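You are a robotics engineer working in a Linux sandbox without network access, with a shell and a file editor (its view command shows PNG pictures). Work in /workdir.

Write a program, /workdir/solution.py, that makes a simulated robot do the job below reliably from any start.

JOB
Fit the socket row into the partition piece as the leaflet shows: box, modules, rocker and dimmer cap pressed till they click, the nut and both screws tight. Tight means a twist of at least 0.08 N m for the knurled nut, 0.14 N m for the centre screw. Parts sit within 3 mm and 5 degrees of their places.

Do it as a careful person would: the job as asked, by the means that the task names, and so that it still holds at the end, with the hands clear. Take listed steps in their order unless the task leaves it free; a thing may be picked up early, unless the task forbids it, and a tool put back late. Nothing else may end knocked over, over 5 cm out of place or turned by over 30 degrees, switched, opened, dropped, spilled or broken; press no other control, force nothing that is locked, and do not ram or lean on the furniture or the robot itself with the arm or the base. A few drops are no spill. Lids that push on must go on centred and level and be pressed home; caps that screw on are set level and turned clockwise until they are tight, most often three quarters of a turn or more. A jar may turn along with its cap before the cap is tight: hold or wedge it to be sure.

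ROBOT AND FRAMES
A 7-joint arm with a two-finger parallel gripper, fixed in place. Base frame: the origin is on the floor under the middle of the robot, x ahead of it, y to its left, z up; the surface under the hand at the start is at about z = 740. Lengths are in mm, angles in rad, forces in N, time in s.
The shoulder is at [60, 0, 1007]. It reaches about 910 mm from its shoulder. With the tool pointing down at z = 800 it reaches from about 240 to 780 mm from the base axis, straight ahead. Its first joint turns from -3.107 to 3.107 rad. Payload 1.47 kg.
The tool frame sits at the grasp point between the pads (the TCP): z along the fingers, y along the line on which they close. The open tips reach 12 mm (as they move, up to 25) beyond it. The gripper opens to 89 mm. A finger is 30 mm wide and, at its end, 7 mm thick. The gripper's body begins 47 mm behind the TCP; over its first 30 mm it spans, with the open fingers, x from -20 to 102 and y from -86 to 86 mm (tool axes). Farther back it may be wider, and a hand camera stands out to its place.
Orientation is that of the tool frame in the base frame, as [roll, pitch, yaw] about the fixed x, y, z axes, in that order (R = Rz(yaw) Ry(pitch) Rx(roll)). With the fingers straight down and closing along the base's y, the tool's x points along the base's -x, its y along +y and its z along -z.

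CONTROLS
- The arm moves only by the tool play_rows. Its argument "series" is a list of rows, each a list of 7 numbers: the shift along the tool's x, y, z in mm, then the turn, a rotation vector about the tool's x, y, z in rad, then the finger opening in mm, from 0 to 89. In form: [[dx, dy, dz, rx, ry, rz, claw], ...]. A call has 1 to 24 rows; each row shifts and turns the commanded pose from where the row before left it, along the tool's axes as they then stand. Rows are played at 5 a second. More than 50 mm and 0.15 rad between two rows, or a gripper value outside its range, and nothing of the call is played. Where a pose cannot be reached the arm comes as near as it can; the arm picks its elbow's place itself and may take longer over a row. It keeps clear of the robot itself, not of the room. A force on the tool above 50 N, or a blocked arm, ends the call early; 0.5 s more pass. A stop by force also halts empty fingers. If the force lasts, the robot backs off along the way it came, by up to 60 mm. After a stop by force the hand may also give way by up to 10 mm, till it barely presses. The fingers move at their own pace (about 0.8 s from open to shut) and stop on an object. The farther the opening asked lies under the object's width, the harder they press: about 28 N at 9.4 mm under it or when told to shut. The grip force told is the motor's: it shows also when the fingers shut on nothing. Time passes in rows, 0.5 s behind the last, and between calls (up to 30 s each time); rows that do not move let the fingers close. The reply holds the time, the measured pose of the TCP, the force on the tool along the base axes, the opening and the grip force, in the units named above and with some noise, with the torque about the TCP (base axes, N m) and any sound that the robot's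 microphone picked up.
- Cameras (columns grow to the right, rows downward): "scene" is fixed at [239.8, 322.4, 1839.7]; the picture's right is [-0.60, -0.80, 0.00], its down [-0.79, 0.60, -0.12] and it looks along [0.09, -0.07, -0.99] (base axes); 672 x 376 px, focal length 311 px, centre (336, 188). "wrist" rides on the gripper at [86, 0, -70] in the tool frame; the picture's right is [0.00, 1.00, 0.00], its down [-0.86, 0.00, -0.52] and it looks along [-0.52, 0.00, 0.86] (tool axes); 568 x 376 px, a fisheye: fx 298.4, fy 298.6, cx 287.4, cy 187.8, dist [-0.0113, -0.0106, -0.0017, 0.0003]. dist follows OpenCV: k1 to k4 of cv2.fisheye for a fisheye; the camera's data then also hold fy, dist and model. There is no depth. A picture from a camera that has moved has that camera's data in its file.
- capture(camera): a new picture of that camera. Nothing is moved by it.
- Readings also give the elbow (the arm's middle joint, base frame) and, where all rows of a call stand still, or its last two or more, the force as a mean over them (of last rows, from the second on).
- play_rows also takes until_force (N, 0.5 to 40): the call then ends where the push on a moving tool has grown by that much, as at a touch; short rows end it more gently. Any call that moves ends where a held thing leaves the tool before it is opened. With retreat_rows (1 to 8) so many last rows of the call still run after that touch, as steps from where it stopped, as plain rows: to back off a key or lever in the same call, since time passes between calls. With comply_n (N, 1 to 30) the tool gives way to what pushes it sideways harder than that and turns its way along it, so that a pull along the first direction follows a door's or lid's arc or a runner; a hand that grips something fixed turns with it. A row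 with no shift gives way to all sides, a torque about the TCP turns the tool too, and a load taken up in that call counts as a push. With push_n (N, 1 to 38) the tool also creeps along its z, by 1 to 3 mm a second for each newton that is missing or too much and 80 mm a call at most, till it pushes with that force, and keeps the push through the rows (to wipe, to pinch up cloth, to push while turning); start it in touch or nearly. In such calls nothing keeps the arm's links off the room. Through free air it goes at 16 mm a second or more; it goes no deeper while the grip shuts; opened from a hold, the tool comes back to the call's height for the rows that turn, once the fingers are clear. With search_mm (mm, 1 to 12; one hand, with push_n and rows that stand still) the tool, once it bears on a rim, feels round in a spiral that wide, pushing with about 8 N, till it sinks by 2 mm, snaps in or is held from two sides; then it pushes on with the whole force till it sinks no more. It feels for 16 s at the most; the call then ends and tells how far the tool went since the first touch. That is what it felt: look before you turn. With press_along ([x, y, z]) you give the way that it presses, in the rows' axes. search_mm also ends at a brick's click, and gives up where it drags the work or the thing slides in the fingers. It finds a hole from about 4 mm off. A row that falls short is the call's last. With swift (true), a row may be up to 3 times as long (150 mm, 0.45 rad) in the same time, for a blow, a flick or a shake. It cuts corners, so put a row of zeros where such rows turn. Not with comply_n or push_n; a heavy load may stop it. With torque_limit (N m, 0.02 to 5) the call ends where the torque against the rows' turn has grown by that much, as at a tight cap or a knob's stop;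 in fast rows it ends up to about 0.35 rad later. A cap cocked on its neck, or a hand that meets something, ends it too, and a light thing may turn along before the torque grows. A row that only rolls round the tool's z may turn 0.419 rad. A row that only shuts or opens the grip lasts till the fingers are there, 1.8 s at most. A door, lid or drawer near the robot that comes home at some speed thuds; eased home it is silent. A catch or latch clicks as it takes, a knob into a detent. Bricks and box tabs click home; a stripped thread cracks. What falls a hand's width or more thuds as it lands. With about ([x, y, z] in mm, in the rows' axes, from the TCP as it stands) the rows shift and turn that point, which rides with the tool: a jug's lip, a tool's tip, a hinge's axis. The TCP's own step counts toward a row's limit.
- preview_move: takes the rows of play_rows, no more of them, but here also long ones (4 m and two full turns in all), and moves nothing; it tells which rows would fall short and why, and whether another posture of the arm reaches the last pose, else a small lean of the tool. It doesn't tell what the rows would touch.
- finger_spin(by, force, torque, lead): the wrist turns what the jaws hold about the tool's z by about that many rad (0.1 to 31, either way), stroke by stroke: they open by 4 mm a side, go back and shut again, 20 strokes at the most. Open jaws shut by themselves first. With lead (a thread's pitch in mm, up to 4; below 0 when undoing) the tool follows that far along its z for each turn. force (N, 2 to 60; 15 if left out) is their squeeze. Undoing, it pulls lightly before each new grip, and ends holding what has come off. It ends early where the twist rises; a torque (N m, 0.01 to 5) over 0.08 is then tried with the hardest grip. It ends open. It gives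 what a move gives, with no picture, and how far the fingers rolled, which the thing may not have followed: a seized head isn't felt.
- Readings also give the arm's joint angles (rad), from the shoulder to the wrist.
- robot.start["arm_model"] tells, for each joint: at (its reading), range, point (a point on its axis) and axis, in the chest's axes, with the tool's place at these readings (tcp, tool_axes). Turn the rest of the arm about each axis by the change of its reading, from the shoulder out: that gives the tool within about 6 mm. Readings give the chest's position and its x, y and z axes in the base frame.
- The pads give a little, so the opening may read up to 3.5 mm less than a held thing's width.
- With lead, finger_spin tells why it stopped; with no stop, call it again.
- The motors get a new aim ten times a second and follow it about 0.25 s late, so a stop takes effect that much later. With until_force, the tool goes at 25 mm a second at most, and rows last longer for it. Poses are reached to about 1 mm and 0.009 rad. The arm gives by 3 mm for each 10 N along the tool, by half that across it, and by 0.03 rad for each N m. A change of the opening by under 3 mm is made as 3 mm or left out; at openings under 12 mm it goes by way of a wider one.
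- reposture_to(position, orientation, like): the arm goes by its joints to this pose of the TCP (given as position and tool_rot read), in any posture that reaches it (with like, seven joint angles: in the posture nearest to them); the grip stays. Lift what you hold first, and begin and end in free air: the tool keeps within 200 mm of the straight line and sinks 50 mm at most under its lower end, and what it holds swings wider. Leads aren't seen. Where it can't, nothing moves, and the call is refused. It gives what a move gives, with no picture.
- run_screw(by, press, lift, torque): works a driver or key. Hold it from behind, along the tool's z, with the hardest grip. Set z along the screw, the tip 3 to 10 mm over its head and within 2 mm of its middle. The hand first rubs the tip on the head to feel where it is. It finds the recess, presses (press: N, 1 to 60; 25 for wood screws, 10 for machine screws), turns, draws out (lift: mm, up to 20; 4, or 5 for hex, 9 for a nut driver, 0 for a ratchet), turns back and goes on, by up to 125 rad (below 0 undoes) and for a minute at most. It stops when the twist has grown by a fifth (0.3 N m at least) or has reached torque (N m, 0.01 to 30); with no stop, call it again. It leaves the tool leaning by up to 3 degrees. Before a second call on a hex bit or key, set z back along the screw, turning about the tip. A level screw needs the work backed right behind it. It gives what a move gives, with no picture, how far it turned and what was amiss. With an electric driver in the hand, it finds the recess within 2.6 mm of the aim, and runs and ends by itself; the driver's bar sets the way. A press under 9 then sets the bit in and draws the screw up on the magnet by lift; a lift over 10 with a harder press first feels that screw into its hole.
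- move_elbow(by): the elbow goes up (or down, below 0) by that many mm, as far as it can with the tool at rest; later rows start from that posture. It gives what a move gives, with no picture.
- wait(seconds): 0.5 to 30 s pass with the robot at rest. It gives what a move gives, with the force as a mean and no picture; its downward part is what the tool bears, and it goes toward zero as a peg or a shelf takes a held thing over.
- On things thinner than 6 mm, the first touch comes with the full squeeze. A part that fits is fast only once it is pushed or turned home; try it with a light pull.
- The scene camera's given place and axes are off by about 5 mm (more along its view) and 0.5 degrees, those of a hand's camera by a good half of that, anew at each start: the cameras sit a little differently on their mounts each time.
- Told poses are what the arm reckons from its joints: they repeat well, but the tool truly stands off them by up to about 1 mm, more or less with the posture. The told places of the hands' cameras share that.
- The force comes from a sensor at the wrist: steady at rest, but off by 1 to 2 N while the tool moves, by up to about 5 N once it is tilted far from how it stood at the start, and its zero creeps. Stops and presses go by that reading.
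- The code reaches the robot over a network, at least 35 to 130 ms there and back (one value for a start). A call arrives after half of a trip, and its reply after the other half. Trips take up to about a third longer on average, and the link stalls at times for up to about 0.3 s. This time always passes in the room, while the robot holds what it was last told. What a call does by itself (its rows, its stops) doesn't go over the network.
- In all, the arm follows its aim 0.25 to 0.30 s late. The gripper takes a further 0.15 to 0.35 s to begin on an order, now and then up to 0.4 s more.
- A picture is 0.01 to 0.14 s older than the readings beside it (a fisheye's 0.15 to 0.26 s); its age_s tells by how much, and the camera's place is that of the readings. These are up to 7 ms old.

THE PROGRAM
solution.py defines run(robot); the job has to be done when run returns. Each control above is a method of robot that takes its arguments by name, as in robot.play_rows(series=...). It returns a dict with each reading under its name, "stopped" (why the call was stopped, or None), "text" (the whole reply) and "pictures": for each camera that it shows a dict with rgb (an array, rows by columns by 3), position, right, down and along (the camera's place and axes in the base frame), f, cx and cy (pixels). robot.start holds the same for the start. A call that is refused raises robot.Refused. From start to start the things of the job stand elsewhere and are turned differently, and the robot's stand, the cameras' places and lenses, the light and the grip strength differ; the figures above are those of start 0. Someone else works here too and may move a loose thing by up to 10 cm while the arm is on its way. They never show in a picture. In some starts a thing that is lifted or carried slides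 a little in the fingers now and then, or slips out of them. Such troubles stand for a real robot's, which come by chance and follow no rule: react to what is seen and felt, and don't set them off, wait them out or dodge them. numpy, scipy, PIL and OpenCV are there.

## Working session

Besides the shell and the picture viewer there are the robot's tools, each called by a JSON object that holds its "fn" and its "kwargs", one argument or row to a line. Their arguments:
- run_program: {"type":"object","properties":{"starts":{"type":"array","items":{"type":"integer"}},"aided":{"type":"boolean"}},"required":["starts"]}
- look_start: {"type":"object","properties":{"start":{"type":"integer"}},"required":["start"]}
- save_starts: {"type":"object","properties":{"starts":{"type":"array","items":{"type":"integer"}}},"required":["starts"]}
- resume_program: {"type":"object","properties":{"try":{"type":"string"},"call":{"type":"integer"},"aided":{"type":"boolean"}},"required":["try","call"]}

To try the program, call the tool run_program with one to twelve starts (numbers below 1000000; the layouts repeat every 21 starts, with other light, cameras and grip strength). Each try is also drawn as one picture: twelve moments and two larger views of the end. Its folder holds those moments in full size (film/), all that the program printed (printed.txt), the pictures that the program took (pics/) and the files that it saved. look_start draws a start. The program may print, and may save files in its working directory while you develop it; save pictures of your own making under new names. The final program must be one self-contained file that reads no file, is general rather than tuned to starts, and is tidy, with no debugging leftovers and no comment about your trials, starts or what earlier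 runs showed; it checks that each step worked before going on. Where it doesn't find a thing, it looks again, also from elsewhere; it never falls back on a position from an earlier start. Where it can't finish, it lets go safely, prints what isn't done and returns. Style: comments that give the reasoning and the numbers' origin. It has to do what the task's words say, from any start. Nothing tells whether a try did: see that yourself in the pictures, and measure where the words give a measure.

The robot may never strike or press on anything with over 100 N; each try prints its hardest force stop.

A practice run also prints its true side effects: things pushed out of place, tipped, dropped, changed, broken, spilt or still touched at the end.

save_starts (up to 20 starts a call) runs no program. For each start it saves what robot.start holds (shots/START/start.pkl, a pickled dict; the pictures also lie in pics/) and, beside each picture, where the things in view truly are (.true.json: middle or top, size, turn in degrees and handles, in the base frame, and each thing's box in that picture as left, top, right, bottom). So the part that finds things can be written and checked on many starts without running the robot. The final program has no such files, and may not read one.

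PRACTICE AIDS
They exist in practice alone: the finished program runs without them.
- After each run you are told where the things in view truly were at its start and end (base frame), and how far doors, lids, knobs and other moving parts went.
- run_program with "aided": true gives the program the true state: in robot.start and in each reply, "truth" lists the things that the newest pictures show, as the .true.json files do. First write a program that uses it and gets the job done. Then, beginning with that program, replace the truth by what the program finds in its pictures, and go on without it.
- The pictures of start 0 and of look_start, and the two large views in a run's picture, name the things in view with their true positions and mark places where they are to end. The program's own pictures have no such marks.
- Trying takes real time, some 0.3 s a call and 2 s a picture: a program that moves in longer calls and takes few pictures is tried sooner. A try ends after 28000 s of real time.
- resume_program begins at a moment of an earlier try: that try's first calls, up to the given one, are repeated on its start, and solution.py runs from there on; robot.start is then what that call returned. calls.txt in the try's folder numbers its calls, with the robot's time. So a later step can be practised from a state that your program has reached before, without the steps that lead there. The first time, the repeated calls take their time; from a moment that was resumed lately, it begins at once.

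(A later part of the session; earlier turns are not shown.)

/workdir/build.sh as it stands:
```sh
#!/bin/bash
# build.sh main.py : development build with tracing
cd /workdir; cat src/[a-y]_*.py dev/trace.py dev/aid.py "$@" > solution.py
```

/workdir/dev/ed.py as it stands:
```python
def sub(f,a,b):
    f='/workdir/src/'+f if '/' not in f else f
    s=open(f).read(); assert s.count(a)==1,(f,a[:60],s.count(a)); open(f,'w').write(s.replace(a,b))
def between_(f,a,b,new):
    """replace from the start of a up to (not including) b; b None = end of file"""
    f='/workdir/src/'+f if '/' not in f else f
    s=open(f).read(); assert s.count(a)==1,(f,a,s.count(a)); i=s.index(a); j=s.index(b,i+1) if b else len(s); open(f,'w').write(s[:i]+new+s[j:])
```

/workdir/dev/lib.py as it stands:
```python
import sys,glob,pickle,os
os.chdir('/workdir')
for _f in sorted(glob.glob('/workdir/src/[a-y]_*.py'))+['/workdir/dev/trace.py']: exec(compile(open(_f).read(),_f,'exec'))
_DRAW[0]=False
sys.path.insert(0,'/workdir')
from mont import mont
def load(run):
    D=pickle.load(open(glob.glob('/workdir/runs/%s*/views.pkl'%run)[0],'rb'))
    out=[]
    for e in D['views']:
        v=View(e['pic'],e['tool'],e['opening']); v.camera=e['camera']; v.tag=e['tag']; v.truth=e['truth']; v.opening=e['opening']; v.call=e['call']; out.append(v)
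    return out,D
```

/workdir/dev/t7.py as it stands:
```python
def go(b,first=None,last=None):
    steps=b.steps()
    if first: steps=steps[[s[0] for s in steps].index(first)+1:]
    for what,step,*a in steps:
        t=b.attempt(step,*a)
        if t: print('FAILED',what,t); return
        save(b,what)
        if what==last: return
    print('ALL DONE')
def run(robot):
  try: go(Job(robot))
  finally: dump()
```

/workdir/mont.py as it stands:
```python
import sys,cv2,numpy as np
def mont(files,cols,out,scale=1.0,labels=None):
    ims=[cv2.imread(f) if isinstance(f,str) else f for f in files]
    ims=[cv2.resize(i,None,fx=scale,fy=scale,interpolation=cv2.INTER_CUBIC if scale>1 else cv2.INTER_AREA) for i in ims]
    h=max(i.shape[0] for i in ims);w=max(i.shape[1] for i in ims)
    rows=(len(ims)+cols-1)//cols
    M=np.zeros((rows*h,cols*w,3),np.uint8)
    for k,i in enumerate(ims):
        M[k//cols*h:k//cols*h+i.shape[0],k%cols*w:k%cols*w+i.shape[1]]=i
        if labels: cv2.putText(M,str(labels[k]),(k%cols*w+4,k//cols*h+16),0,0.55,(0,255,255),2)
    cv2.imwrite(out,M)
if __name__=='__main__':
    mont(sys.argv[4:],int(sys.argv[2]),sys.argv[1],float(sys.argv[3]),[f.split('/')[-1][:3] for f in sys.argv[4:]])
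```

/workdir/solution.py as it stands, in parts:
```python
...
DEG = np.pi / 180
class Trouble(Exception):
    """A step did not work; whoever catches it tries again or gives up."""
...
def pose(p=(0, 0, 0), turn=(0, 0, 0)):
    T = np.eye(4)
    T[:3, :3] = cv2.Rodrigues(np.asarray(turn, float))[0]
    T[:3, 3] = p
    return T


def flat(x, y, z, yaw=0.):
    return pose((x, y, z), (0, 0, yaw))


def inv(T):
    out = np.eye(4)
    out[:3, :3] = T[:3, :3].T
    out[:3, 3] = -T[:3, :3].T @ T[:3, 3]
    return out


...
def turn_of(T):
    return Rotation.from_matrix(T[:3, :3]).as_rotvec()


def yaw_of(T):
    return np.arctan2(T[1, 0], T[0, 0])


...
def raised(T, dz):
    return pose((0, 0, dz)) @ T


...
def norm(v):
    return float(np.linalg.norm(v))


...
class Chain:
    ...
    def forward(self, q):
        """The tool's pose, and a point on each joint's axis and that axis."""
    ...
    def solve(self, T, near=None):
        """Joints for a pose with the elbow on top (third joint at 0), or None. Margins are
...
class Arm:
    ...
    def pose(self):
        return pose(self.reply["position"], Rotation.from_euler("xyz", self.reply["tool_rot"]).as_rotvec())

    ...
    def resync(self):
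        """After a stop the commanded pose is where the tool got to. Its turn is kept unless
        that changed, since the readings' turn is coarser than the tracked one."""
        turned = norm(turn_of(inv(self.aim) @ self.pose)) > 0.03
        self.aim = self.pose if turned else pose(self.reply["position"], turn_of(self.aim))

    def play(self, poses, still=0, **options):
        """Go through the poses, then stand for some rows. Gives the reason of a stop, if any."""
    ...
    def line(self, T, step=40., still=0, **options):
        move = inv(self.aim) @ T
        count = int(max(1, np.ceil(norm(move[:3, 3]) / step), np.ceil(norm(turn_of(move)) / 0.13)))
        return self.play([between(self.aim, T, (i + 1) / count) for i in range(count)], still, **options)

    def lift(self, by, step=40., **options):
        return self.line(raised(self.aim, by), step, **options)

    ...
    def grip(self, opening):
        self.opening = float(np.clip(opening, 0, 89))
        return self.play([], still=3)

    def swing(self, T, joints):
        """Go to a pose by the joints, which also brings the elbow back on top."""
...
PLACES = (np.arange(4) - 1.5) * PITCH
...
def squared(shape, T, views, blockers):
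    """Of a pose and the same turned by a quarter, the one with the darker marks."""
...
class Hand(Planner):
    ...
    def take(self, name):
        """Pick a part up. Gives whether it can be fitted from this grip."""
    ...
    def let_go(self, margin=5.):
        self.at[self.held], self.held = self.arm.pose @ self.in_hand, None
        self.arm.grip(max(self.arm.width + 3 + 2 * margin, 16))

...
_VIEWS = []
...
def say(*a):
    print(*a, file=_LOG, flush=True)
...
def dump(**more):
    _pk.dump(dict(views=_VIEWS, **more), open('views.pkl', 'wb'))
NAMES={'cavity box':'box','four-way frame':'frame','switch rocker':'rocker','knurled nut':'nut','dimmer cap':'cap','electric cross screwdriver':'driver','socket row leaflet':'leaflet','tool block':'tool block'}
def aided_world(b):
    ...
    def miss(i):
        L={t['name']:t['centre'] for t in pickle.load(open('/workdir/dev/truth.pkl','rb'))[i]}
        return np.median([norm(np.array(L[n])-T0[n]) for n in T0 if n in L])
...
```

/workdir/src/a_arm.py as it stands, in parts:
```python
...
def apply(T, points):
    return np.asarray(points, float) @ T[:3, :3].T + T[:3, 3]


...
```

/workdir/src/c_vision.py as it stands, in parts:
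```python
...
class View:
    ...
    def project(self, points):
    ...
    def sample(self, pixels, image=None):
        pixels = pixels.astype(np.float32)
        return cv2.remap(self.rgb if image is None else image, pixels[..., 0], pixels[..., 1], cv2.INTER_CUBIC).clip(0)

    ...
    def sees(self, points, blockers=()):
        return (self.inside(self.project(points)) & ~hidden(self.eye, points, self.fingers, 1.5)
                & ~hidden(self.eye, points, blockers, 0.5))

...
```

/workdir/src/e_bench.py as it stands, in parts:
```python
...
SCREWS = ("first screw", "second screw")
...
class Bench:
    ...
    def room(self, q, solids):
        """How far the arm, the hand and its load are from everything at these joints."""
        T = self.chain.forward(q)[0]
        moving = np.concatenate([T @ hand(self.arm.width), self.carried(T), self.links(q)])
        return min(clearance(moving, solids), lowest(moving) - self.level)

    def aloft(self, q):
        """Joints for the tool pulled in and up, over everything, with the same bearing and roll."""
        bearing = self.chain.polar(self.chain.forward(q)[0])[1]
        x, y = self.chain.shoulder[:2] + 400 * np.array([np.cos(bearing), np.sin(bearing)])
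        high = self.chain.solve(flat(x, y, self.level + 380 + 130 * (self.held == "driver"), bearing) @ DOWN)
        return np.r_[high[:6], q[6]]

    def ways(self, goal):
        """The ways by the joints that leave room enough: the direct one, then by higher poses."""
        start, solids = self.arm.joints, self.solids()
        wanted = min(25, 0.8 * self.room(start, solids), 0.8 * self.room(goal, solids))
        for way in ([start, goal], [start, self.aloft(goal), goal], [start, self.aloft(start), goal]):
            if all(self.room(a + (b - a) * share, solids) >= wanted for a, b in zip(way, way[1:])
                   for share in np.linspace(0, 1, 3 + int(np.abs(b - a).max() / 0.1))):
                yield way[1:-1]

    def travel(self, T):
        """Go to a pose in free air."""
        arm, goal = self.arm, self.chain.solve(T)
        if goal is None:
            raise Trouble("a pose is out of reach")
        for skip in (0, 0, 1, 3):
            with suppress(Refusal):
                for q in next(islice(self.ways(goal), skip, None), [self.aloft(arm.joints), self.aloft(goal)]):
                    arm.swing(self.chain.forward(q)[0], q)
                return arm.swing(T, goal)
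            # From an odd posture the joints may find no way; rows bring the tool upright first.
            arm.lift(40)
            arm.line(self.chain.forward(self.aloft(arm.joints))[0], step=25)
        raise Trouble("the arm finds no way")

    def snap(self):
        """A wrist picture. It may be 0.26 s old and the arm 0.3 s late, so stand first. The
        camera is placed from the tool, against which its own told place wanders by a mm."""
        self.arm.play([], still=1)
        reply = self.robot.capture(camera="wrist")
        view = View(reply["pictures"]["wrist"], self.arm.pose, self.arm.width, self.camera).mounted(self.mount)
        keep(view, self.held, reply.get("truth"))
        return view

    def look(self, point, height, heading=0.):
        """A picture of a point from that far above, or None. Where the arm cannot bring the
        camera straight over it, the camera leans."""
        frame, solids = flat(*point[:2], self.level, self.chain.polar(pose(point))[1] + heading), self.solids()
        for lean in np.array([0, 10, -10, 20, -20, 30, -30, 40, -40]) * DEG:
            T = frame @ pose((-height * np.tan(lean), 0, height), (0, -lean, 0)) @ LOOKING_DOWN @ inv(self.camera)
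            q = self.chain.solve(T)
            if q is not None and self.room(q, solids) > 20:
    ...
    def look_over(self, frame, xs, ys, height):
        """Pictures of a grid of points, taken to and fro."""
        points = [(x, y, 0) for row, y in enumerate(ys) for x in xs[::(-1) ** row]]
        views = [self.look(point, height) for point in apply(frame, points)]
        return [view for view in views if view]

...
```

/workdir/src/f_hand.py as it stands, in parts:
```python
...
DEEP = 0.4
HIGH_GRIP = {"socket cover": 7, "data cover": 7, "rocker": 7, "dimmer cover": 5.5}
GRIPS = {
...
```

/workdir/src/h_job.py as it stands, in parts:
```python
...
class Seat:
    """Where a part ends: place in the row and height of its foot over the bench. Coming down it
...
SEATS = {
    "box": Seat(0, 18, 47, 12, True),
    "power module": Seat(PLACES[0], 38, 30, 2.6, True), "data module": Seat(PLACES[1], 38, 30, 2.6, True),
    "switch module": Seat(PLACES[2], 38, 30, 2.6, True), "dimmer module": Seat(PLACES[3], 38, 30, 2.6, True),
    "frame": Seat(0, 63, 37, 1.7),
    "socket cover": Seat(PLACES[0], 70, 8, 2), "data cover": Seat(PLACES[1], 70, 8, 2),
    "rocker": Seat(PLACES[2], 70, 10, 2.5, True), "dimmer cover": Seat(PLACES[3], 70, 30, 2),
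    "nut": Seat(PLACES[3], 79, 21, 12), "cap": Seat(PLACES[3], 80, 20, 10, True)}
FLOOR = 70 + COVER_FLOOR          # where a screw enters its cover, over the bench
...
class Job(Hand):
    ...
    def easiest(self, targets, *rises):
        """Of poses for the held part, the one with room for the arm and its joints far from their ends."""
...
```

```bash
cd /workdir
python3 - <<'E'
import sys; sys.path.insert(0,'/workdir/dev')
from ed import *
between_('e_bench.py','    def ways(self, goal):','    def snap(self):','''    def ways(self, goal):
        """The ways by the joints that leave room enough: the direct one, then ever higher ones."""
        start, solids = self.arm.joints, self.solids()
        wanted = min(25, 0.8 * self.room(start, solids), 0.8 * self.room(goal, solids))
        higher = ([self.chain.solve(raised(self.chain.forward(q)[0], rise), q) for q in (start, goal)] for rise in (40, 80, 160))
        for stops in ([], *higher, [self.aloft(goal)], [self.aloft(start)]):
            way = [start, *(q for q in stops if q is not None), goal]
            if all(self.room(a + (b - a) * share, solids) >= wanted for a, b in zip(way, way[1:])
                   for share in np.linspace(0, 1, 3 + int(np.abs(b - a).max() / 0.1))):
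                yield way[1:-1]

    def carry(self, way):
        """The robot's own moves are so fast that a part which slips is thrown. Rows of 25 mm
        follow the same way at 125 mm a second, so that it just drops."""
        poses = [self.arm.aim]
        for a, b in zip(way, way[1:]):
            for share in np.linspace(0, 1, 2 + int(np.abs(b - a).max() / 0.005))[1:]:
                T = self.chain.forward(a + (b - a) * share)[0]
                step = inv(poses[-1]) @ T
                if norm(step[:3, 3]) > 22 or norm(turn_of(step)) > 0.12 or share == 1:
                    poses.append(T)
        if self.arm.play(poses[1:]):
            raise Trouble("the arm was stopped on its way")

    def travel(self, T):
        """Go to a pose in free air."""
        arm, goal = self.arm, self.chain.solve(T)
        if goal is None:
            raise Trouble("a pose is out of reach")
        for skip in (0, 0, 1, 3):
            stops = next(islice(self.ways(goal), skip, None), [self.aloft(arm.joints), self.aloft(goal)])
            with suppress(Refusal):
                if self.held:
                    self.carry([arm.joints, *stops, goal])
                else:
                    for q in stops:
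                        arm.swing(self.chain.forward(q)[0], q)
                return arm.swing(T, goal)
            # From an odd posture the joints may find no way; rows bring the tool upright first.
            arm.lift(40)
            arm.line(self.chain.forward(self.aloft(arm.joints))[0], step=25)
        raise Trouble("the arm finds no way")

''')
sub('f_hand.py','"dimmer cover": 5.5}','"dimmer cover": 3}')
sub('h_job.py','"dimmer cover": Seat(PLACES[3], 70, 30, 2),','"dimmer cover": Seat(PLACES[3], 70, 30, 3.4),')
E
cat > dev/t10.py <<'E'
# data: drop parts on their way and take the search pictures (aided, for the truth)
def run(robot):
  try:
    b=Job(robot); arm=b.arm
    seed=int(abs(robot.start['pictures']['wrist']['rgb'].astype(int).sum()))%100000; rng=np.random.default_rng(seed)
    stage=STAGE
    go(b,None,stage)
    log=[]
    todo=[n for n in ("box","power module","data module","switch module","dimmer module","frame","socket cover","data cover","rocker","dimmer cover","nut","cap") if n not in b.fitted]
    if stage=='the frame': todo+=list(SCREWS)
    for name in todo:
        try:
            b.take(name)
            seat=SEATS.get(name) or Seat(PLACES[1],FLOOR,10,0)
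            target=b.easiest([seat.pose@flat(0,0,0,t*DEG) for t in (0,180)],-3,seat.entry+45)
            G=raised(b.at['partition']@target@inv(b.in_hand),seat.entry+45)
            d=norm((G-arm.aim)[:2,3]); s=1-rng.uniform(0,min(1,220/d))
            q0,q1=arm.joints,b.chain.solve(G); T=b.chain.forward(q0+(q1-q0)*s)[0]
            T=raised(T,max(0,G[2,3]-T[2,3]-10))
            tilt=rng.choice([0,0,0,40,65])*DEG*(name not in('box','frame'))
            P=raised(T@pose(turn=(0,-tilt,0)),30*(tilt>0))
            if P[2,0]<-0.01: P=raised(T@pose(turn=(0,tilt,0)),30)
            if b.chain.solve(P) is not None and b.room(b.chain.solve(P),b.solids())>10: T=P
            b.travel(T); b.let_go(10); was=b.at.pop(name); arm.grip(89); arm.lift(40)
        except Trouble as e:
            say('TROUBLE',e)
            if not b.held: continue
            was=arm.pose@b.in_hand; b.held=None; arm.slipped=False; arm.resync(); arm.grip(89); arm.lift(60)
        frame=flat(*was[:2,3],b.level,yaw_of(b.at['partition'])); n0=len(_VIEWS)
        b.look_over(frame,(-70,70),(-70,70),330); b.look(frame[:3,3],270)
        tr={}
        for e in _VIEWS[n0:]:
            for t in e['truth']: tr[(NAMES.get(t['name'],t['name']),tuple(t['centre']) if 'screw' in t['name'] else 0)]=t
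        t=tr.get((name,0))
        log.append(dict(name=name,was=was,at=dict(b.at),fitted=set(b.fitted),level=b.level,views=list(range(n0,len(_VIEWS))),truth=t,all=list(tr.values())))
        say('dropped',name,was[:3,3],t)
        if t: b.at[name]=flat(*t['centre'][:2],t['foot_top_z'][0],t['yaw']*DEG)
        _pk.dump(log,open('drops.pkl','wb'))
        if name=='box' and t and t['foot_top_z'][1]>800: pass
  finally: dump()
E
(echo "STAGE='the box'"; cat dev/t10.py) > dev/t10a.py; ./build.sh dev/t7.py dev/t10a.py; python3 -c "import ast;ast.parse(open('solution.py').read())"
```

```text
(no output)
```

{"fn": "run_program", "kwargs": {
  "starts": [46,51,52],
  "aided": true
}}

```text
start 46: the program ran to its end; ended at 674 s after 501 calls; force stops 0; side effects: none; picture: runs/046_start46/film.png
truly, at the start (base frame, mm): four-way frame middle [308.0, 486.0, 746.0], turned 44.0 degrees; socket cover middle [142.0, 497.0, 747.0], turned 0.0 degrees; data cover middle [508.0, 531.0, 747.0], turned 173.0 degrees; dimmer cover middle [280.0, 607.0, 744.0], turned -60.0 degrees; cavity box middle [400.0, 235.0, 765.0], turned 141.0 degrees; power module middle [662.0, 154.0, 759.0], turned -79.0 degrees; data module middle [792.0, 130.0, 759.0], turned 145.0 degrees; switch module middle [624.0, -32.0, 759.0], turned 37.0 degrees; dimmer module middle [546.0, 69.0, 770.0], turned 65.0 degrees; switch rocker middle [456.0, 700.0, 747.0], turned 64.0 degrees; knurled nut middle [658.0, 32.0, 744.0], turned -41.0 degrees; dimmer cap middle [455.0, 364.0, 751.0], turned -33.0 degrees
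truly, at the end (base frame, mm): four-way frame middle [478.0, 361.0, 828.0], turned -35.0 degrees; socket cover middle [418.0, 602.0, 747.0], turned 29.0 degrees; data cover middle [586.0, 487.0, 747.0], turned 139.0 degrees; dimmer cover middle [552.0, 286.0, 855.0], turned -119.0 degrees; cavity box middle [499.0, 343.0, 783.0], turned 135.0 degrees; power module middle [468.0, 370.0, 802.0], turned -39.0 degrees; data module middle [516.0, 325.0, 808.0], turned 180.0 degrees; switch module middle [615.0, 82.0, 759.0], turned 40.0 degrees; dimmer module middle [557.0, 134.0, 771.0], turned 79.0 degrees; switch rocker middle [582.0, 300.0, 847.0], turned -155.0 degrees; dimmer cap middle [566.0, 539.0, 758.0], turned -37.0 degrees; centre screw middle [629.0, 385.0, 744.0], turned 88.0 degrees; centre screw middle [693.0, 280.0, 744.0], turned 177.0 degrees; electric cross screwdriver middle [261.0, 724.0, 899.0], turned 62.0 degrees; way bar (green end pushed in: it drives in; red: o middle [264.0, 722.0, 848.0], slid to 5.0 (shut -5.0, open 5.0); electric cross screwdriver shaft middle [258.0, 724.0, 795.0], turned to -0.0 degrees (shut 0.0, open 360.0)
truly, parts that move: way bar (green end pushed in: it drives in; red: o slides from -5 (shut) to 5 (open) mm: 5 at the start, 5 to 5 on the way, 5 at the end; electric cross screwdriver shaft turns from 0 (shut) to 360 (open) degrees: -0 at the start, -0 to -0 on the way, -0 at the end

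start 51: the program ran to its end; ended at 863 s after 667 calls; force stops 1, the hardest at 50 N; side effects: none; picture: runs/046_start51/film.png
truly, at the start (base frame, mm): four-way frame middle [470.0, 173.0, 746.0], turned -2.0 degrees; socket cover middle [344.0, 271.0, 747.0], turned 178.0 degrees; data cover middle [516.0, 270.0, 747.0], turned 0.0 degrees; dimmer cover middle [443.0, 291.0, 744.0], turned -92.0 degrees; cavity box middle [342.0, -37.0, 765.0], turned -99.0 degrees; power module middle [682.0, -406.0, 759.0], turned 116.0 degrees; data module middle [334.0, -378.0, 759.0], turned -93.0 degrees; switch module middle [439.0, -329.0, 759.0], turned -178.0 degrees; dimmer module middle [338.0, -267.0, 770.0], turned 16.0 degrees; switch rocker middle [762.0, 251.0, 747.0], turned 117.0 degrees; knurled nut middle [443.0, -422.0, 744.0], turned -5.0 degrees; dimmer cap middle [505.0, -57.0, 751.0], turned -162.0 degrees
truly, at the end (base frame, mm): 
truly, parts that move: way bar (green end pushed in: it drives in; red: o slides from -5 (shut) to 5 (open) mm: 5 at the start, 5 to 5 on the way, 5 at the end; electric cross screwdriver shaft turns from 0 (shut) to 360 (open) degrees: -0 at the start, -0 to -0 on the way, -0 at the end
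TROUBLE a thing slipped out of the fingers

start 52: the program ran to its end; ended at 624 s after 447 calls; force stops 0; side effects: none; picture: runs/046_start52/film.png
truly, at the start (base frame, mm): four-way frame middle [453.0, 127.0, 746.0], turned -2.0 degrees; socket cover middle [322.0, 221.0, 747.0], turned 102.0 degrees; data cover middle [551.0, 238.0, 747.0], turned -102.0 degrees; dimmer cover middle [418.0, 247.0, 744.0], turned -87.0 degrees; cavity box middle [355.0, -136.0, 765.0], turned -87.0 degrees; power module middle [395.0, -350.0, 759.0], turned 32.0 degrees; data module middle [317.0, -460.0, 759.0], turned -98.0 degrees; switch module middle [425.0, -489.0, 759.0], turned -104.0 degrees; dimmer module middle [662.0, -453.0, 770.0], turned -43.0 degrees; switch rocker middle [666.0, 162.0, 747.0], turned 110.0 degrees; knurled nut middle [509.0, -477.0, 744.0], turned 117.0 degrees; dimmer cap middle [617.0, -158.0, 751.0], turned 140.0 degrees; centre screw middle [272.0, -234.0, 744.0], turned 106.0 degrees; centre screw middle [511.0, -360.0, 744.0], turned -137.0 degrees; socket row leaflet middle [785.0, -146.0, 873.0], turned -95.0 degrees; electric cross screwdriver middle [595.0, 329.0, 899.0], turned 0.0 degrees
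truly, at the end (base frame, mm): four-way frame middle [492.0, -103.0, 827.0], turned -89.0 degrees; socket cover middle [487.0, 23.0, 825.0], turned 89.0 degrees; data cover middle [490.0, -62.0, 836.0], turned -174.0 degrees; dimmer cover middle [627.0, -51.0, 754.0], turned -165.0 degrees; cavity box middle [495.0, -110.0, 783.0], turned -90.0 degrees; power module middle [496.0, -209.0, 812.0], turned -43.0 degrees; data module middle [455.0, -427.0, 759.0], turned 38.0 degrees; switch module middle [502.0, -356.0, 759.0], turned -74.0 degrees; dimmer module middle [652.0, -365.0, 770.0], turned -151.0 degrees; switch rocker middle [603.0, -16.0, 747.0], turned -165.0 degrees; knurled nut middle [647.0, -484.0, 750.0], turned -87.0 degrees; dimmer cap middle [586.0, -89.0, 751.0], turned -45.0 degrees; centre screw middle [272.0, -234.0, 744.0], turned 106.0 degrees; centre screw middle [578.0, -380.0, 743.0], turned -36.0 degrees; socket row leaflet middle [786.0, -145.0, 873.0], turned -95.0 degrees
truly, parts that move: way bar (green end pushed in: it drives in; red: o slides from -5 (shut) to 5 (open) mm: 5 at the start, 5 to 5 on the way, 5 at the end; electric cross screwdriver shaft turns from 0 (shut) to 360 (open) degrees: -0 at the start, -0 to -0 on the way, -0 at the end
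```

```bash
cd /workdir && (echo "STAGE='the frame'"; cat dev/t10.py) > dev/t10a.py; ./build.sh dev/t7.py dev/t10a.py; grep -h -E "^(dropped|TROUBLE)" runs/046*/trace.txt | sed -E "s/'name': '[^']*', //; s/'size': \[[^]]*\], //" | cut -c1-150; grep -h "limit at 50" runs/046_start51/trace.txt | cut -c1-120
```

```text
dropped power module [473.61 387.89 850.17] {'centre': [472.0, 366.0, 801.0], 'yaw': -37.0, 'tilt': 0, 'foot_top_z': [782.0, 820.0]}
dropped data module [491.08 366.03 853.6 ] {'centre': [517.0, 325.0, 809.0], 'yaw': -178.0, 'tilt': 38, 'foot_top_z': [764.0, 855.0]}
dropped switch module [612.15 115.59 842.84] {'centre': [601.0, 92.0, 760.0], 'yaw': 41.0, 'tilt': 3, 'foot_top_z': [739.0, 780.0]}
dropped dimmer module [551.36  99.61 842.7 ] {'centre': [557.0, 134.0, 771.0], 'yaw': 79.0, 'tilt': 2, 'foot_top_z': [739.0, 802.0]}
dropped frame [467.16 377.7  875.67] {'centre': [474.0, 374.0, 830.0], 'yaw': -29.0, 'tilt': 21, 'foot_top_z': [801.0, 858.0]}
dropped socket cover [381.07 443.2  857.63] {'centre': [418.0, 602.0, 747.0], 'yaw': 29.0, 'tilt': 180, 'foot_top_z': [740.0, 755.0]}
dropped data cover [495.36 401.68 904.88] None
dropped rocker [539.31 326.41 899.5 ] None
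dropped dimmer cover [568.25 284.16 883.5 ] None
dropped nut [629.85 208.25 919.48] None
dropped cap [447.05 459.26 921.97] {'centre': [566.0, 539.0, 758.0], 'yaw': -37.0, 'tilt': 90, 'foot_top_z': [736.0, 779.0]}
TROUBLE a thing slipped out of the fingers
dropped power module [ 637.6  -110.32  866.54] {'centre': [651.0, -254.0, 759.0], 'yaw': 141.0, 'tilt': 180, 'foot_top_z': [740.0, 778.0]}
dropped data module [ 484.47 -135.68  846.84] {'centre': [493.0, -105.0, 808.0], 'yaw': -115.0, 'tilt': 28, 'foot_top_z': [770.0, 847.0]}
dropped switch module [ 493.57 -154.77  847.99] {'centre': [499.0, -173.0, 800.0], 'yaw': 95.0, 'tilt': 7, 'foot_top_z': [777.0, 823.0]}
dropped dimmer module [ 450.45 -207.28  846.56] {'centre': [366.0, -245.0, 770.0], 'yaw': -50.0, 'tilt': 0, 'foot_top_z': [740.0, 800.0]}
dropped frame [489.18 118.72 874.66] {'centre': [500.0, 158.0, 746.0], 'yaw': 0.0, 'tilt': 0, 'foot_top_z': [740.0, 752.0]}
dropped socket cover [411.89 229.67 888.85] {'centre': [493.0, 249.0, 757.0], 'yaw': -54.0, 'tilt': 14, 'foot_top_z': [741.0, 772.0]}
dropped data cover [529.42 103.48 852.85] {'centre': [528.0, 174.0, 760.0], 'yaw': 49.0, 'tilt': 180, 'foot_top_z': [753.0, 767.0]}
dropped rocker [614.41 -27.48 881.4 ] {'centre': [607.0, -5.0, 747.0], 'yaw': -74.0, 'tilt': 180, 'foot_top_z': [740.0, 754.0]}
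dropped dimmer cover [ 525.58 -125.73  915.73] {'centre': [549.0, -124.0, 812.0], 'yaw': 163.0, 'tilt': 12, 'foot_top_z': [800.0, 824.0]}
dropped nut [ 502.7  -330.98  920.09] None
dropped cap [ 527.94 -277.13  874.75] None
dropped power module [ 478.52 -194.68  842.5 ] {'centre': [496.0, -209.0, 812.0], 'yaw': -44.0, 'tilt': 23, 'foot_top_z': [780.0, 844.0]}
dropped data module [ 464.45 -276.54  882.73] {'centre': [457.0, -422.0, 760.0], 'yaw': 39.0, 'tilt': 2, 'foot_top_z': [739.0, 780.0]}
dropped switch module [ 497.44 -321.84  899.25] {'centre': [504.0, -356.0, 759.0], 'yaw': -76.0, 'tilt': 0, 'foot_top_z': [740.0, 778.0]}
dropped dimmer module [ 618.61 -354.9   859.52] {'centre': [651.0, -365.0, 770.0], 'yaw': -153.0, 'tilt': 0, 'foot_top_z': [740.0, 800.0]}
dropped frame [ 495.25 -104.97  883.85] {'centre': [493.0, -103.0, 827.0], 'yaw': -89.0, 'tilt': 7, 'foot_top_z': [802.0, 852.0]}
dropped socket cover [488.65  18.19 860.83] {'centre': [487.0, 23.0, 825.0], 'yaw': 89.0, 'tilt': 7, 'foot_top_z': [814.0, 836.0]}
dropped data cover [498.55 -89.73 905.41] {'centre': [488.0, -59.0, 835.0], 'yaw': 179.0, 'tilt': 173, 'foot_top_z': [824.0, 846.0]}
dropped rocker [572.62 -70.93 861.77] {'centre': [603.0, -22.0, 747.0], 'yaw': -162.0, 'tilt': 180, 'foot_top_z': [740.0, 754.0]}
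dropped dimmer cover [526.37 -76.96 874.64] None
dropped nut [ 531.1  -290.77  926.15] None
dropped cap [ 625.34 -175.91  920.97] {'centre': [586.0, -89.0, 751.0], 'yaw': -45.0, 'tilt': 180, 'foot_top_z': [740.0, 762.0]}
  #91 rows24 {'until_force': 10} t 170.1 [494.8, -183.6, 768.0] F [-1.1, 0.9, 2.8] w 0.0 0.1 j3 -0.07 stops so far: 1, t
```

{"fn": "run_program", "kwargs": {
  "starts": [44,48,42],
  "aided": true
}}

```text
start 44: the program ran to its end; ended at 800 s after 557 calls; force stops 0; side effects: sk knob on the floor; picture: runs/047_start44/film.png
truly, at the start (base frame, mm): four-way frame middle [436.0, 235.0, 746.0], turned -180.0 degrees; socket cover middle [333.0, 343.0, 747.0], turned -66.0 degrees; data cover middle [643.0, 148.0, 747.0], turned 88.0 degrees; dimmer cover middle [666.0, 344.0, 744.0], turned -163.0 degrees; cavity box middle [343.0, -4.0, 765.0], turned -93.0 degrees; power module middle [436.0, -262.0, 759.0], turned 101.0 degrees; data module middle [310.0, -375.0, 759.0], turned 141.0 degrees; switch module middle [431.0, -376.0, 759.0], turned 138.0 degrees; dimmer module middle [329.0, -223.0, 770.0], turned -96.0 degrees; switch rocker middle [634.0, 7.0, 747.0], turned 18.0 degrees; knurled nut middle [500.0, -111.0, 744.0], turned 120.0 degrees; dimmer cap middle [627.0, -292.0, 751.0], turned -60.0 degrees; centre screw middle [310.0, -289.0, 744.0], turned 125.0 degrees
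truly, at the end (base frame, mm): four-way frame middle [495.0, -10.0, 809.0], turned 90.0 degrees; socket cover middle [325.0, 256.0, 768.0], turned 70.0 degrees; data cover middle [637.0, 77.0, 747.0], turned 102.0 degrees; dimmer cover middle [642.0, 55.0, 759.0], turned 69.0 degrees; power module middle [495.0, 96.0, 797.0], turned -90.0 degrees; data module middle [495.0, 25.0, 797.0], turned -90.0 degrees; switch module middle [495.0, -46.0, 797.0], turned 91.0 degrees; dimmer module middle [495.0, -116.0, 808.0], turned -90.0 degrees; switch rocker middle [612.0, 16.0, 747.0], turned 91.0 degrees; knurled nut middle [364.0, -333.0, 744.0], turned 107.0 degrees; dimmer cap middle [498.0, -1337.0, 17.0], turned 33.0 degrees; centre screw middle [541.0, 14.0, 806.0], turned -160.0 degrees; centre screw middle [500.0, 31.0, 819.0], turned -65.0 degrees; socket row leaflet middle [821.0, -55.0, 873.0], turned -97.0 degrees; way bar (green end pushed in: it drives in; red: o middle [595.0, 424.0, 848.0], slid to 5.0 (shut -5.0, open 5.0); electric cross screwdriver middle [595.0, 429.0, 899.0], turned 0.0 degrees
truly, parts that move: way bar (green end pushed in: it drives in; red: o slides from -5 (shut) to 5 (open) mm: 5 at the start, 5 to 5 on the way, 5 at the end; electric cross screwdriver shaft turns from 0 (shut) to 360 (open) degrees: -0 at the start, -0 to -0 on the way, -0 at the end

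start 48: the program ran to its end; ended at 1107 s after 798 calls; force stops 0; side effects: none; picture: runs/047_start48/film.png
truly, at the start (base frame, mm): four-way frame middle [453.0, 260.0, 746.0], turned -2.0 degrees; socket cover middle [327.0, 377.0, 747.0], turned -55.0 degrees; data cover middle [726.0, 338.0, 747.0], turned 28.0 degrees; dimmer cover middle [616.0, 375.0, 744.0], turned 160.0 degrees; cavity box middle [337.0, 44.0, 765.0], turned -93.0 degrees; power module middle [460.0, -221.0, 759.0], turned -176.0 degrees; data module middle [340.0, -322.0, 759.0], turned 179.0 degrees; switch module middle [445.0, -323.0, 759.0], turned -95.0 degrees; dimmer module middle [306.0, -187.0, 770.0], turned -18.0 degrees; switch rocker middle [492.0, 120.0, 747.0], turned -13.0 degrees; knurled nut middle [383.0, -132.0, 744.0], turned 20.0 degrees; dimmer cap middle [619.0, -23.0, 751.0], turned -52.0 degrees; electric cross screwdriver middle [595.0, 479.0, 899.0], turned 0.0 degrees; way bar (green end pushed in: it drives in; red: o middle [595.0, 474.0, 848.0], slid to 5.0 (shut -5.0, open 5.0)
truly, at the end (base frame, mm): four-way frame middle [495.0, 40.0, 809.0], turned 90.0 degrees; socket cover middle [533.0, 411.0, 768.0], turned 170.0 degrees; data cover middle [622.0, 164.0, 747.0], turned 67.0 degrees; dimmer cover middle [633.0, 26.0, 744.0], turned 73.0 degrees; power module middle [495.0, 147.0, 797.0], turned -90.0 degrees; data module middle [495.0, 75.0, 797.0], turned -90.0 degrees; switch module middle [495.0, 5.0, 797.0], turned 91.0 degrees; dimmer module middle [495.0, -67.0, 808.0], turned -90.0 degrees; switch rocker middle [521.0, 115.0, 823.0], turned 86.0 degrees; knurled nut middle [407.0, -187.0, 750.0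], turned 113.0 degrees; dimmer cap middle [619.0, -23.0, 751.0], turned -52.0 degrees; centre screw middle [496.0, 54.0, 818.0], turned 55.0 degrees; centre screw middle [690.0, 74.0, 743.0], turned 152.0 degrees; socket row leaflet middle [822.0, 21.0, 873.0], turned -94.0 degrees
truly, parts that move: way bar (green end pushed in: it drives in; red: o slides from -5 (shut) to 5 (open) mm: 5 at the start, 5 to 5 on the way, 5 at the end; electric cross screwdriver shaft turns from 0 (shut) to 360 (open) degrees: -0 at the start, -0 to -0 on the way, -0 at the end

start 42: the program ran to its end; ended at 768 s after 518 calls; force stops 0; side effects: none; picture: runs/047_start42/film.png
truly, at the start (base frame, mm): four-way frame middle [301.0, 491.0, 746.0], turned 45.0 degrees; socket cover middle [133.0, 484.0, 747.0], turned -127.0 degrees; data cover middle [477.0, 686.0, 747.0], turned 157.0 degrees; dimmer cover middle [196.0, 547.0, 744.0], turned 127.0 degrees; cavity box middle [406.0, 239.0, 765.0], turned -42.0 degrees; power module middle [619.0, 126.0, 759.0], turned 34.0 degrees; data module middle [634.0, -10.0, 759.0], turned -53.0 degrees; switch module middle [703.0, 211.0, 759.0], turned -46.0 degrees; dimmer module middle [549.0, 42.0, 770.0], turned 34.0 degrees; switch rocker middle [260.0, 603.0, 747.0], turned -18.0 degrees; knurled nut middle [857.0, 166.0, 744.0], turned 60.0 degrees; dimmer cap middle [678.0, 303.0, 751.0], turned 79.0 degrees
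truly, at the end (base frame, mm): four-way frame middle [499.0, 343.0, 809.0], turned -45.0 degrees; socket cover middle [332.0, 484.0, 747.0], turned 139.0 degrees; data cover middle [596.0, 425.0, 747.0], turned 12.0 degrees; dimmer cover middle [565.0, 533.0, 744.0], turned 147.0 degrees; power module middle [423.0, 418.0, 797.0], turned 135.0 degrees; data module middle [473.0, 368.0, 797.0], turned -46.0 degrees; dimmer module middle [574.0, 268.0, 808.0], turned -45.0 degrees; switch rocker middle [524.0, 318.0, 819.0], turned -45.0 degrees; knurled nut middle [708.0, 193.0, 744.0], turned 66.0 degrees; dimmer cap middle [618.0, 364.0, 751.0], turned -79.0 degrees; centre screw middle [477.0, 331.0, 817.0], turned 98.0 degrees; centre screw middle [606.0, 467.0, 743.0], turned -146.0 degrees; socket row leaflet middle [722.0, 534.0, 873.0], turned -61.0 degrees; electric cross screwdriver middle [262.0, 725.0, 899.0], turned 63.0 degrees; electric cross screwdriver shaft middle [259.0, 725.0, 795.0], turned to -0.0 degrees (shut 0.0, open 360.0); tool block middle [258.0, 725.0, 775.0], turned 45.0 degrees
truly, parts that move: way bar (green end pushed in: it drives in; red: o slides from -5 (shut) to 5 (open) mm: 5 at the start, 5 to 5 on the way, 5 at the end; electric cross screwdriver shaft turns from 0 (shut) to 360 (open) degrees: -0 at the start, -0 to -0 on the way, -0 at the end
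```

```bash
cd /workdir && grep -h -E "^(dropped|TROUBLE)" runs/047*/trace.txt | sed -E "s/'name': '[^']*', //; s/'size': \[[^]]*\], //; s/'foot_top_z.*//; s/[{}']//g" | cut -c1-150; grep -B6 -A3 "stops so far: 1" runs/046_start51/trace.txt | head -n 12| cut -c1-170; cat > dev/d1.py <<'E'
from lib import *
ims=[];lab=[]
for run,ks in (('046_start46',(5,8,10)),('046_start51',(0,7,6)),('047_start48',(0,4,2)),('047_start44',(3,4,0))):
    V,D=load(run); L=pickle.load(open(glob.glob('runs/%s/drops.pkl'%run)[0],'rb'))
    for k in ks:
        e=L[k]; c=e['truth']['centre'] if e['truth'] else e['was'][:3,3]
        v=min((V[i] for i in e['views']),key=lambda v:norm(v.eye-c)+1e3*(not v.sees(np.array([c],float))[0]))
        p=v.project(np.array(c,float)); im=cv2.getRectSubPix(v.data['rgb'][...,::-1].copy(),(130,130),tuple(p))
        ims.append(cv2.resize(im,None,fx=2.5,fy=2.5,interpolation=cv2.INTER_CUBIC)); lab.append(e['name'])
mont(ims,4,'v/a.png',1.0,lab)
E
cd dev; python3 d1.py
```

```text
dropped socket cover [385.91 447.6  902.72] centre: [332.0, 484.0, 747.0], yaw: 139.0, tilt: 180, 
dropped data cover [495.43 436.9  868.11] centre: [601.0, 413.0, 747.0], yaw: 17.0, tilt: 180, 
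dropped rocker [520.87 321.62 863.84] centre: [523.0, 321.0, 822.0], yaw: -45.0, tilt: 0, 
dropped dimmer cover [453.69 426.52 910.26] centre: [565.0, 533.0, 744.0], yaw: 147.0, tilt: 180, 
dropped nut [648.25 262.21 887.42] centre: [649.0, 261.0, 807.0], yaw: 60.0, tilt: 0, 
dropped cap [652.4  270.53 921.25] None
dropped first screw [473.97 368.23 873.61] None
dropped second screw [516.45 386.35 863.98] None
dropped socket cover [465.1  183.68 853.6 ] centre: [325.0, 256.0, 768.0], yaw: 70.0, tilt: 90, 
dropped data cover [576.77  78.36 856.95] centre: [637.0, 76.0, 747.0], yaw: 102.0, tilt: 180, 
dropped rocker [520.99 -39.59 863.51] None
dropped dimmer cover [634.65  35.86 887.74] centre: [642.0, 55.0, 759.0], yaw: 69.0, tilt: 0, 
dropped nut [ 387.76 -289.3   875.41] centre: [364.0, -333.0, 744.0], yaw: 107.0, tilt: 0, 
dropped cap [ 634.01 -245.44  922.89] centre: [498.0, -1337.0, 17.0], yaw: 33.0, tilt: 86, 
dropped first screw [566.89 -31.59 904.82] None
dropped second screw [497.96  38.28 905.03] None
dropped socket cover [496.88 193.38 899.75] centre: [533.0, 411.0, 768.0], yaw: 170.0, tilt: 90, 
dropped data cover [621.66 163.8  871.36] centre: [622.0, 164.0, 747.0], yaw: 67.0, tilt: 0, 
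dropped rocker [504.03 127.56 854.82] centre: [521.0, 115.0, 823.0], yaw: 86.0, tilt: 3, 
dropped dimmer cover [581.09  19.78 921.99] None
dropped nut [ 447.43 -101.19  874.65] None
TROUBLE the cap could not be picked up
dropped first screw [540.4   77.63 897.54] None
dropped second screw [493.14  38.04 898.99] None
  #85 reposture_to  t 157.9 [493.9, -119.6, 889.4] F [-0.7, 0.4, 0.7] w 49.2 0.0 j3 0.04 
  #86 reposture_to  t 158.8 [494.1, -119.6, 848.6] F [-0.7, 0.5, 0.6] w 49.2 0.2 j3 0.03 
  #87 rows3  t 160.8 [494.1, -119.7, 848.8] F [-0.7, 0.5, 0.8] w 0.0 22.7 j3 0.03 
  #88 rows19 {'until_force': 4} t 165.2 [494.1, -177.9, 780.1] F [-0.6, 0.9, 0.4] w 0.0 22.9 j3 -0.06 
  #89 rows11 {'until_force': 3} t 168.1 [495.4, -188.0, 769.2] F [-1.0, 0.8, 3.3] w 0.0 22.9 j3 -0.08 stopped in row 11: FORCE
  #90 rows1  t 168.9 [495.2, -187.8, 769.0] F [-1.9, 0.3, 6.9] w 0.0 22.7 j3 -0.08 
  #91 rows24 {'until_force': 10} t 170.1 [494.8, -183.6, 768.0] F [-1.1, 0.9, 2.8] w 0.0 0.1 j3 -0.07 stops so far: 1, the hardest at 50 N | stopped in row 4: the force o
  #92 rows8  t 172.3 [494.3, -113.2, 851.5] F [-0.7, 0.4, 0.6] w 0.0 0.1 j3 0.04 stops so far: 1, the hardest at 50 N
  #93 rows3  t 174.6 [494.4, -113.2, 851.4] F [-0.7, 0.4, 0.6] w 88.8 0.2 j3 0.04  | stops so far: 1, the hardest at 50 N
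  #94 reposture_to  t 178.2 [427.1, -114.5, 974.4] F [0.4, 1.1, -0.3] w 88.8 0.2 j3 0.00 stops so far: 1, the hardest at 50 N
  #95 rows1  t 179.0 [427.4, -114.5, 974.5] F [0.3, 1.1, -0.2] w 88.8 0.2 j3 0.00  | stops so far: 1, the hardest at 50 N
  #96 capture 22 None
```

View /workdir/v/a.png

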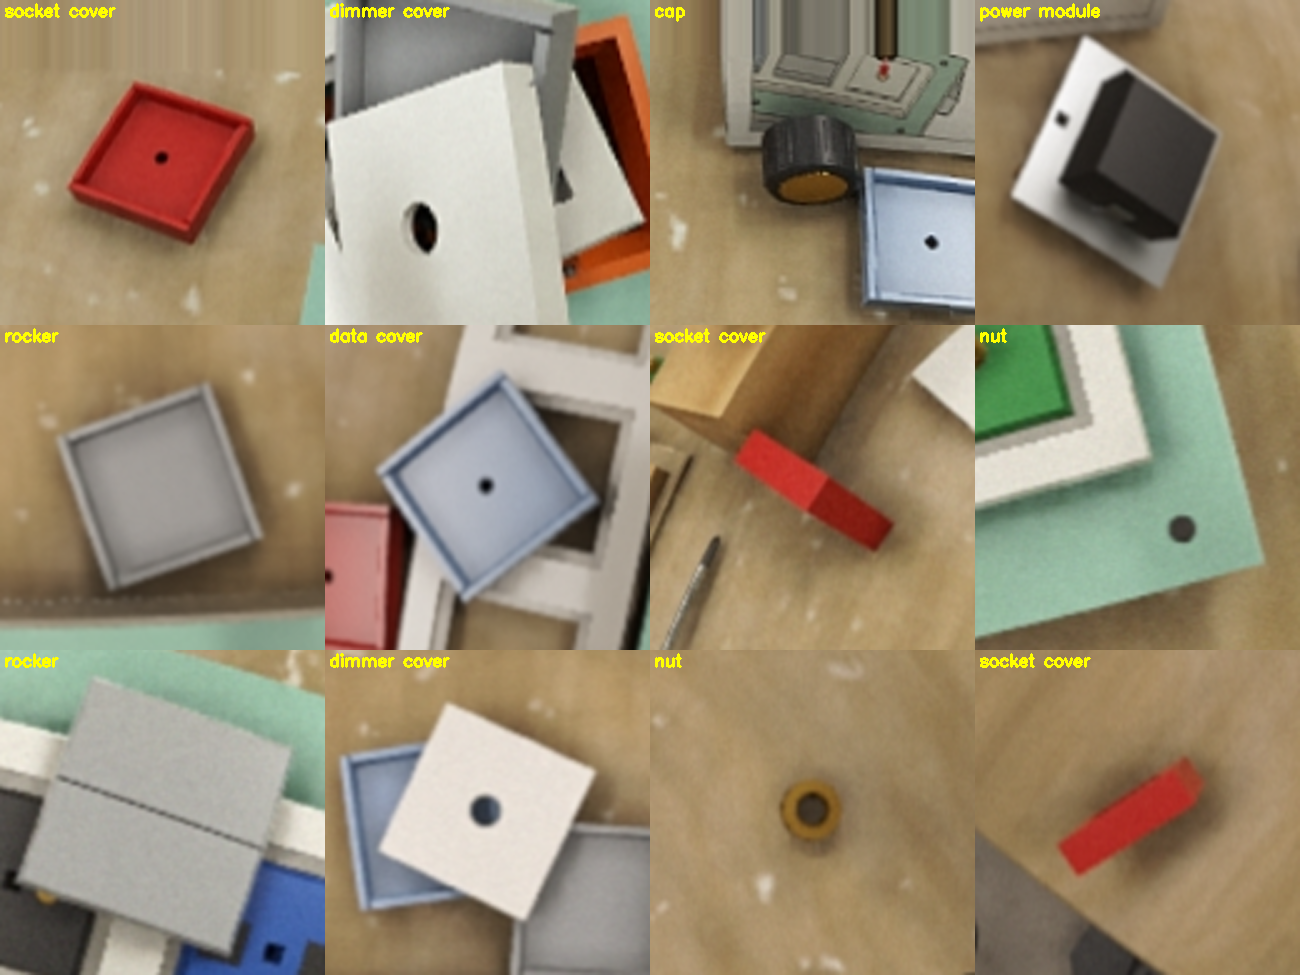

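```bash
cd /workdir/dev && cat > d2.py <<'E'
from lib import *
ims=[];lab=[]
for run,k,z in (('046_start52',10,22),('047_start42',3,9),('047_start42',0,15),('046_start52',7,14),('047_start42',1,14),('046_start51',0,38)):
    V,D=load(run); L=pickle.load(open(glob.glob('runs/%s/drops.pkl'%run)[0],'rb'))
    e=L[k]; c=np.array(e['truth']['centre'],float); c[2]=e['level']+z
    v=min((V[i] for i in e['views']),key=lambda v:norm(v.eye-c)+1e3*(not v.sees(np.array([c],float))[0]))
    g=np.mgrid[-45:45:0.2,-45:45:0.2]; P=apply(flat(*c,e['truth']['yaw']*DEG),np.stack([g[1],-g[0],0*g[0]],-1))
    im=v.sample(v.project(P))[...,::-1]; im=(255*(im/255).clip(0,1)**0.7).astype(np.uint8).copy()
    for t in range(-40,41,5): cv2.line(im,(225+5*t,0),(225+5*t,8 if t%10 else 16),(0,255,255),1)
    ims.append(im); lab.append(e['name'])
mont(ims,3,'v/a.png',1.0,lab)
E
python3 d2.py
```

```text
(no output)
```

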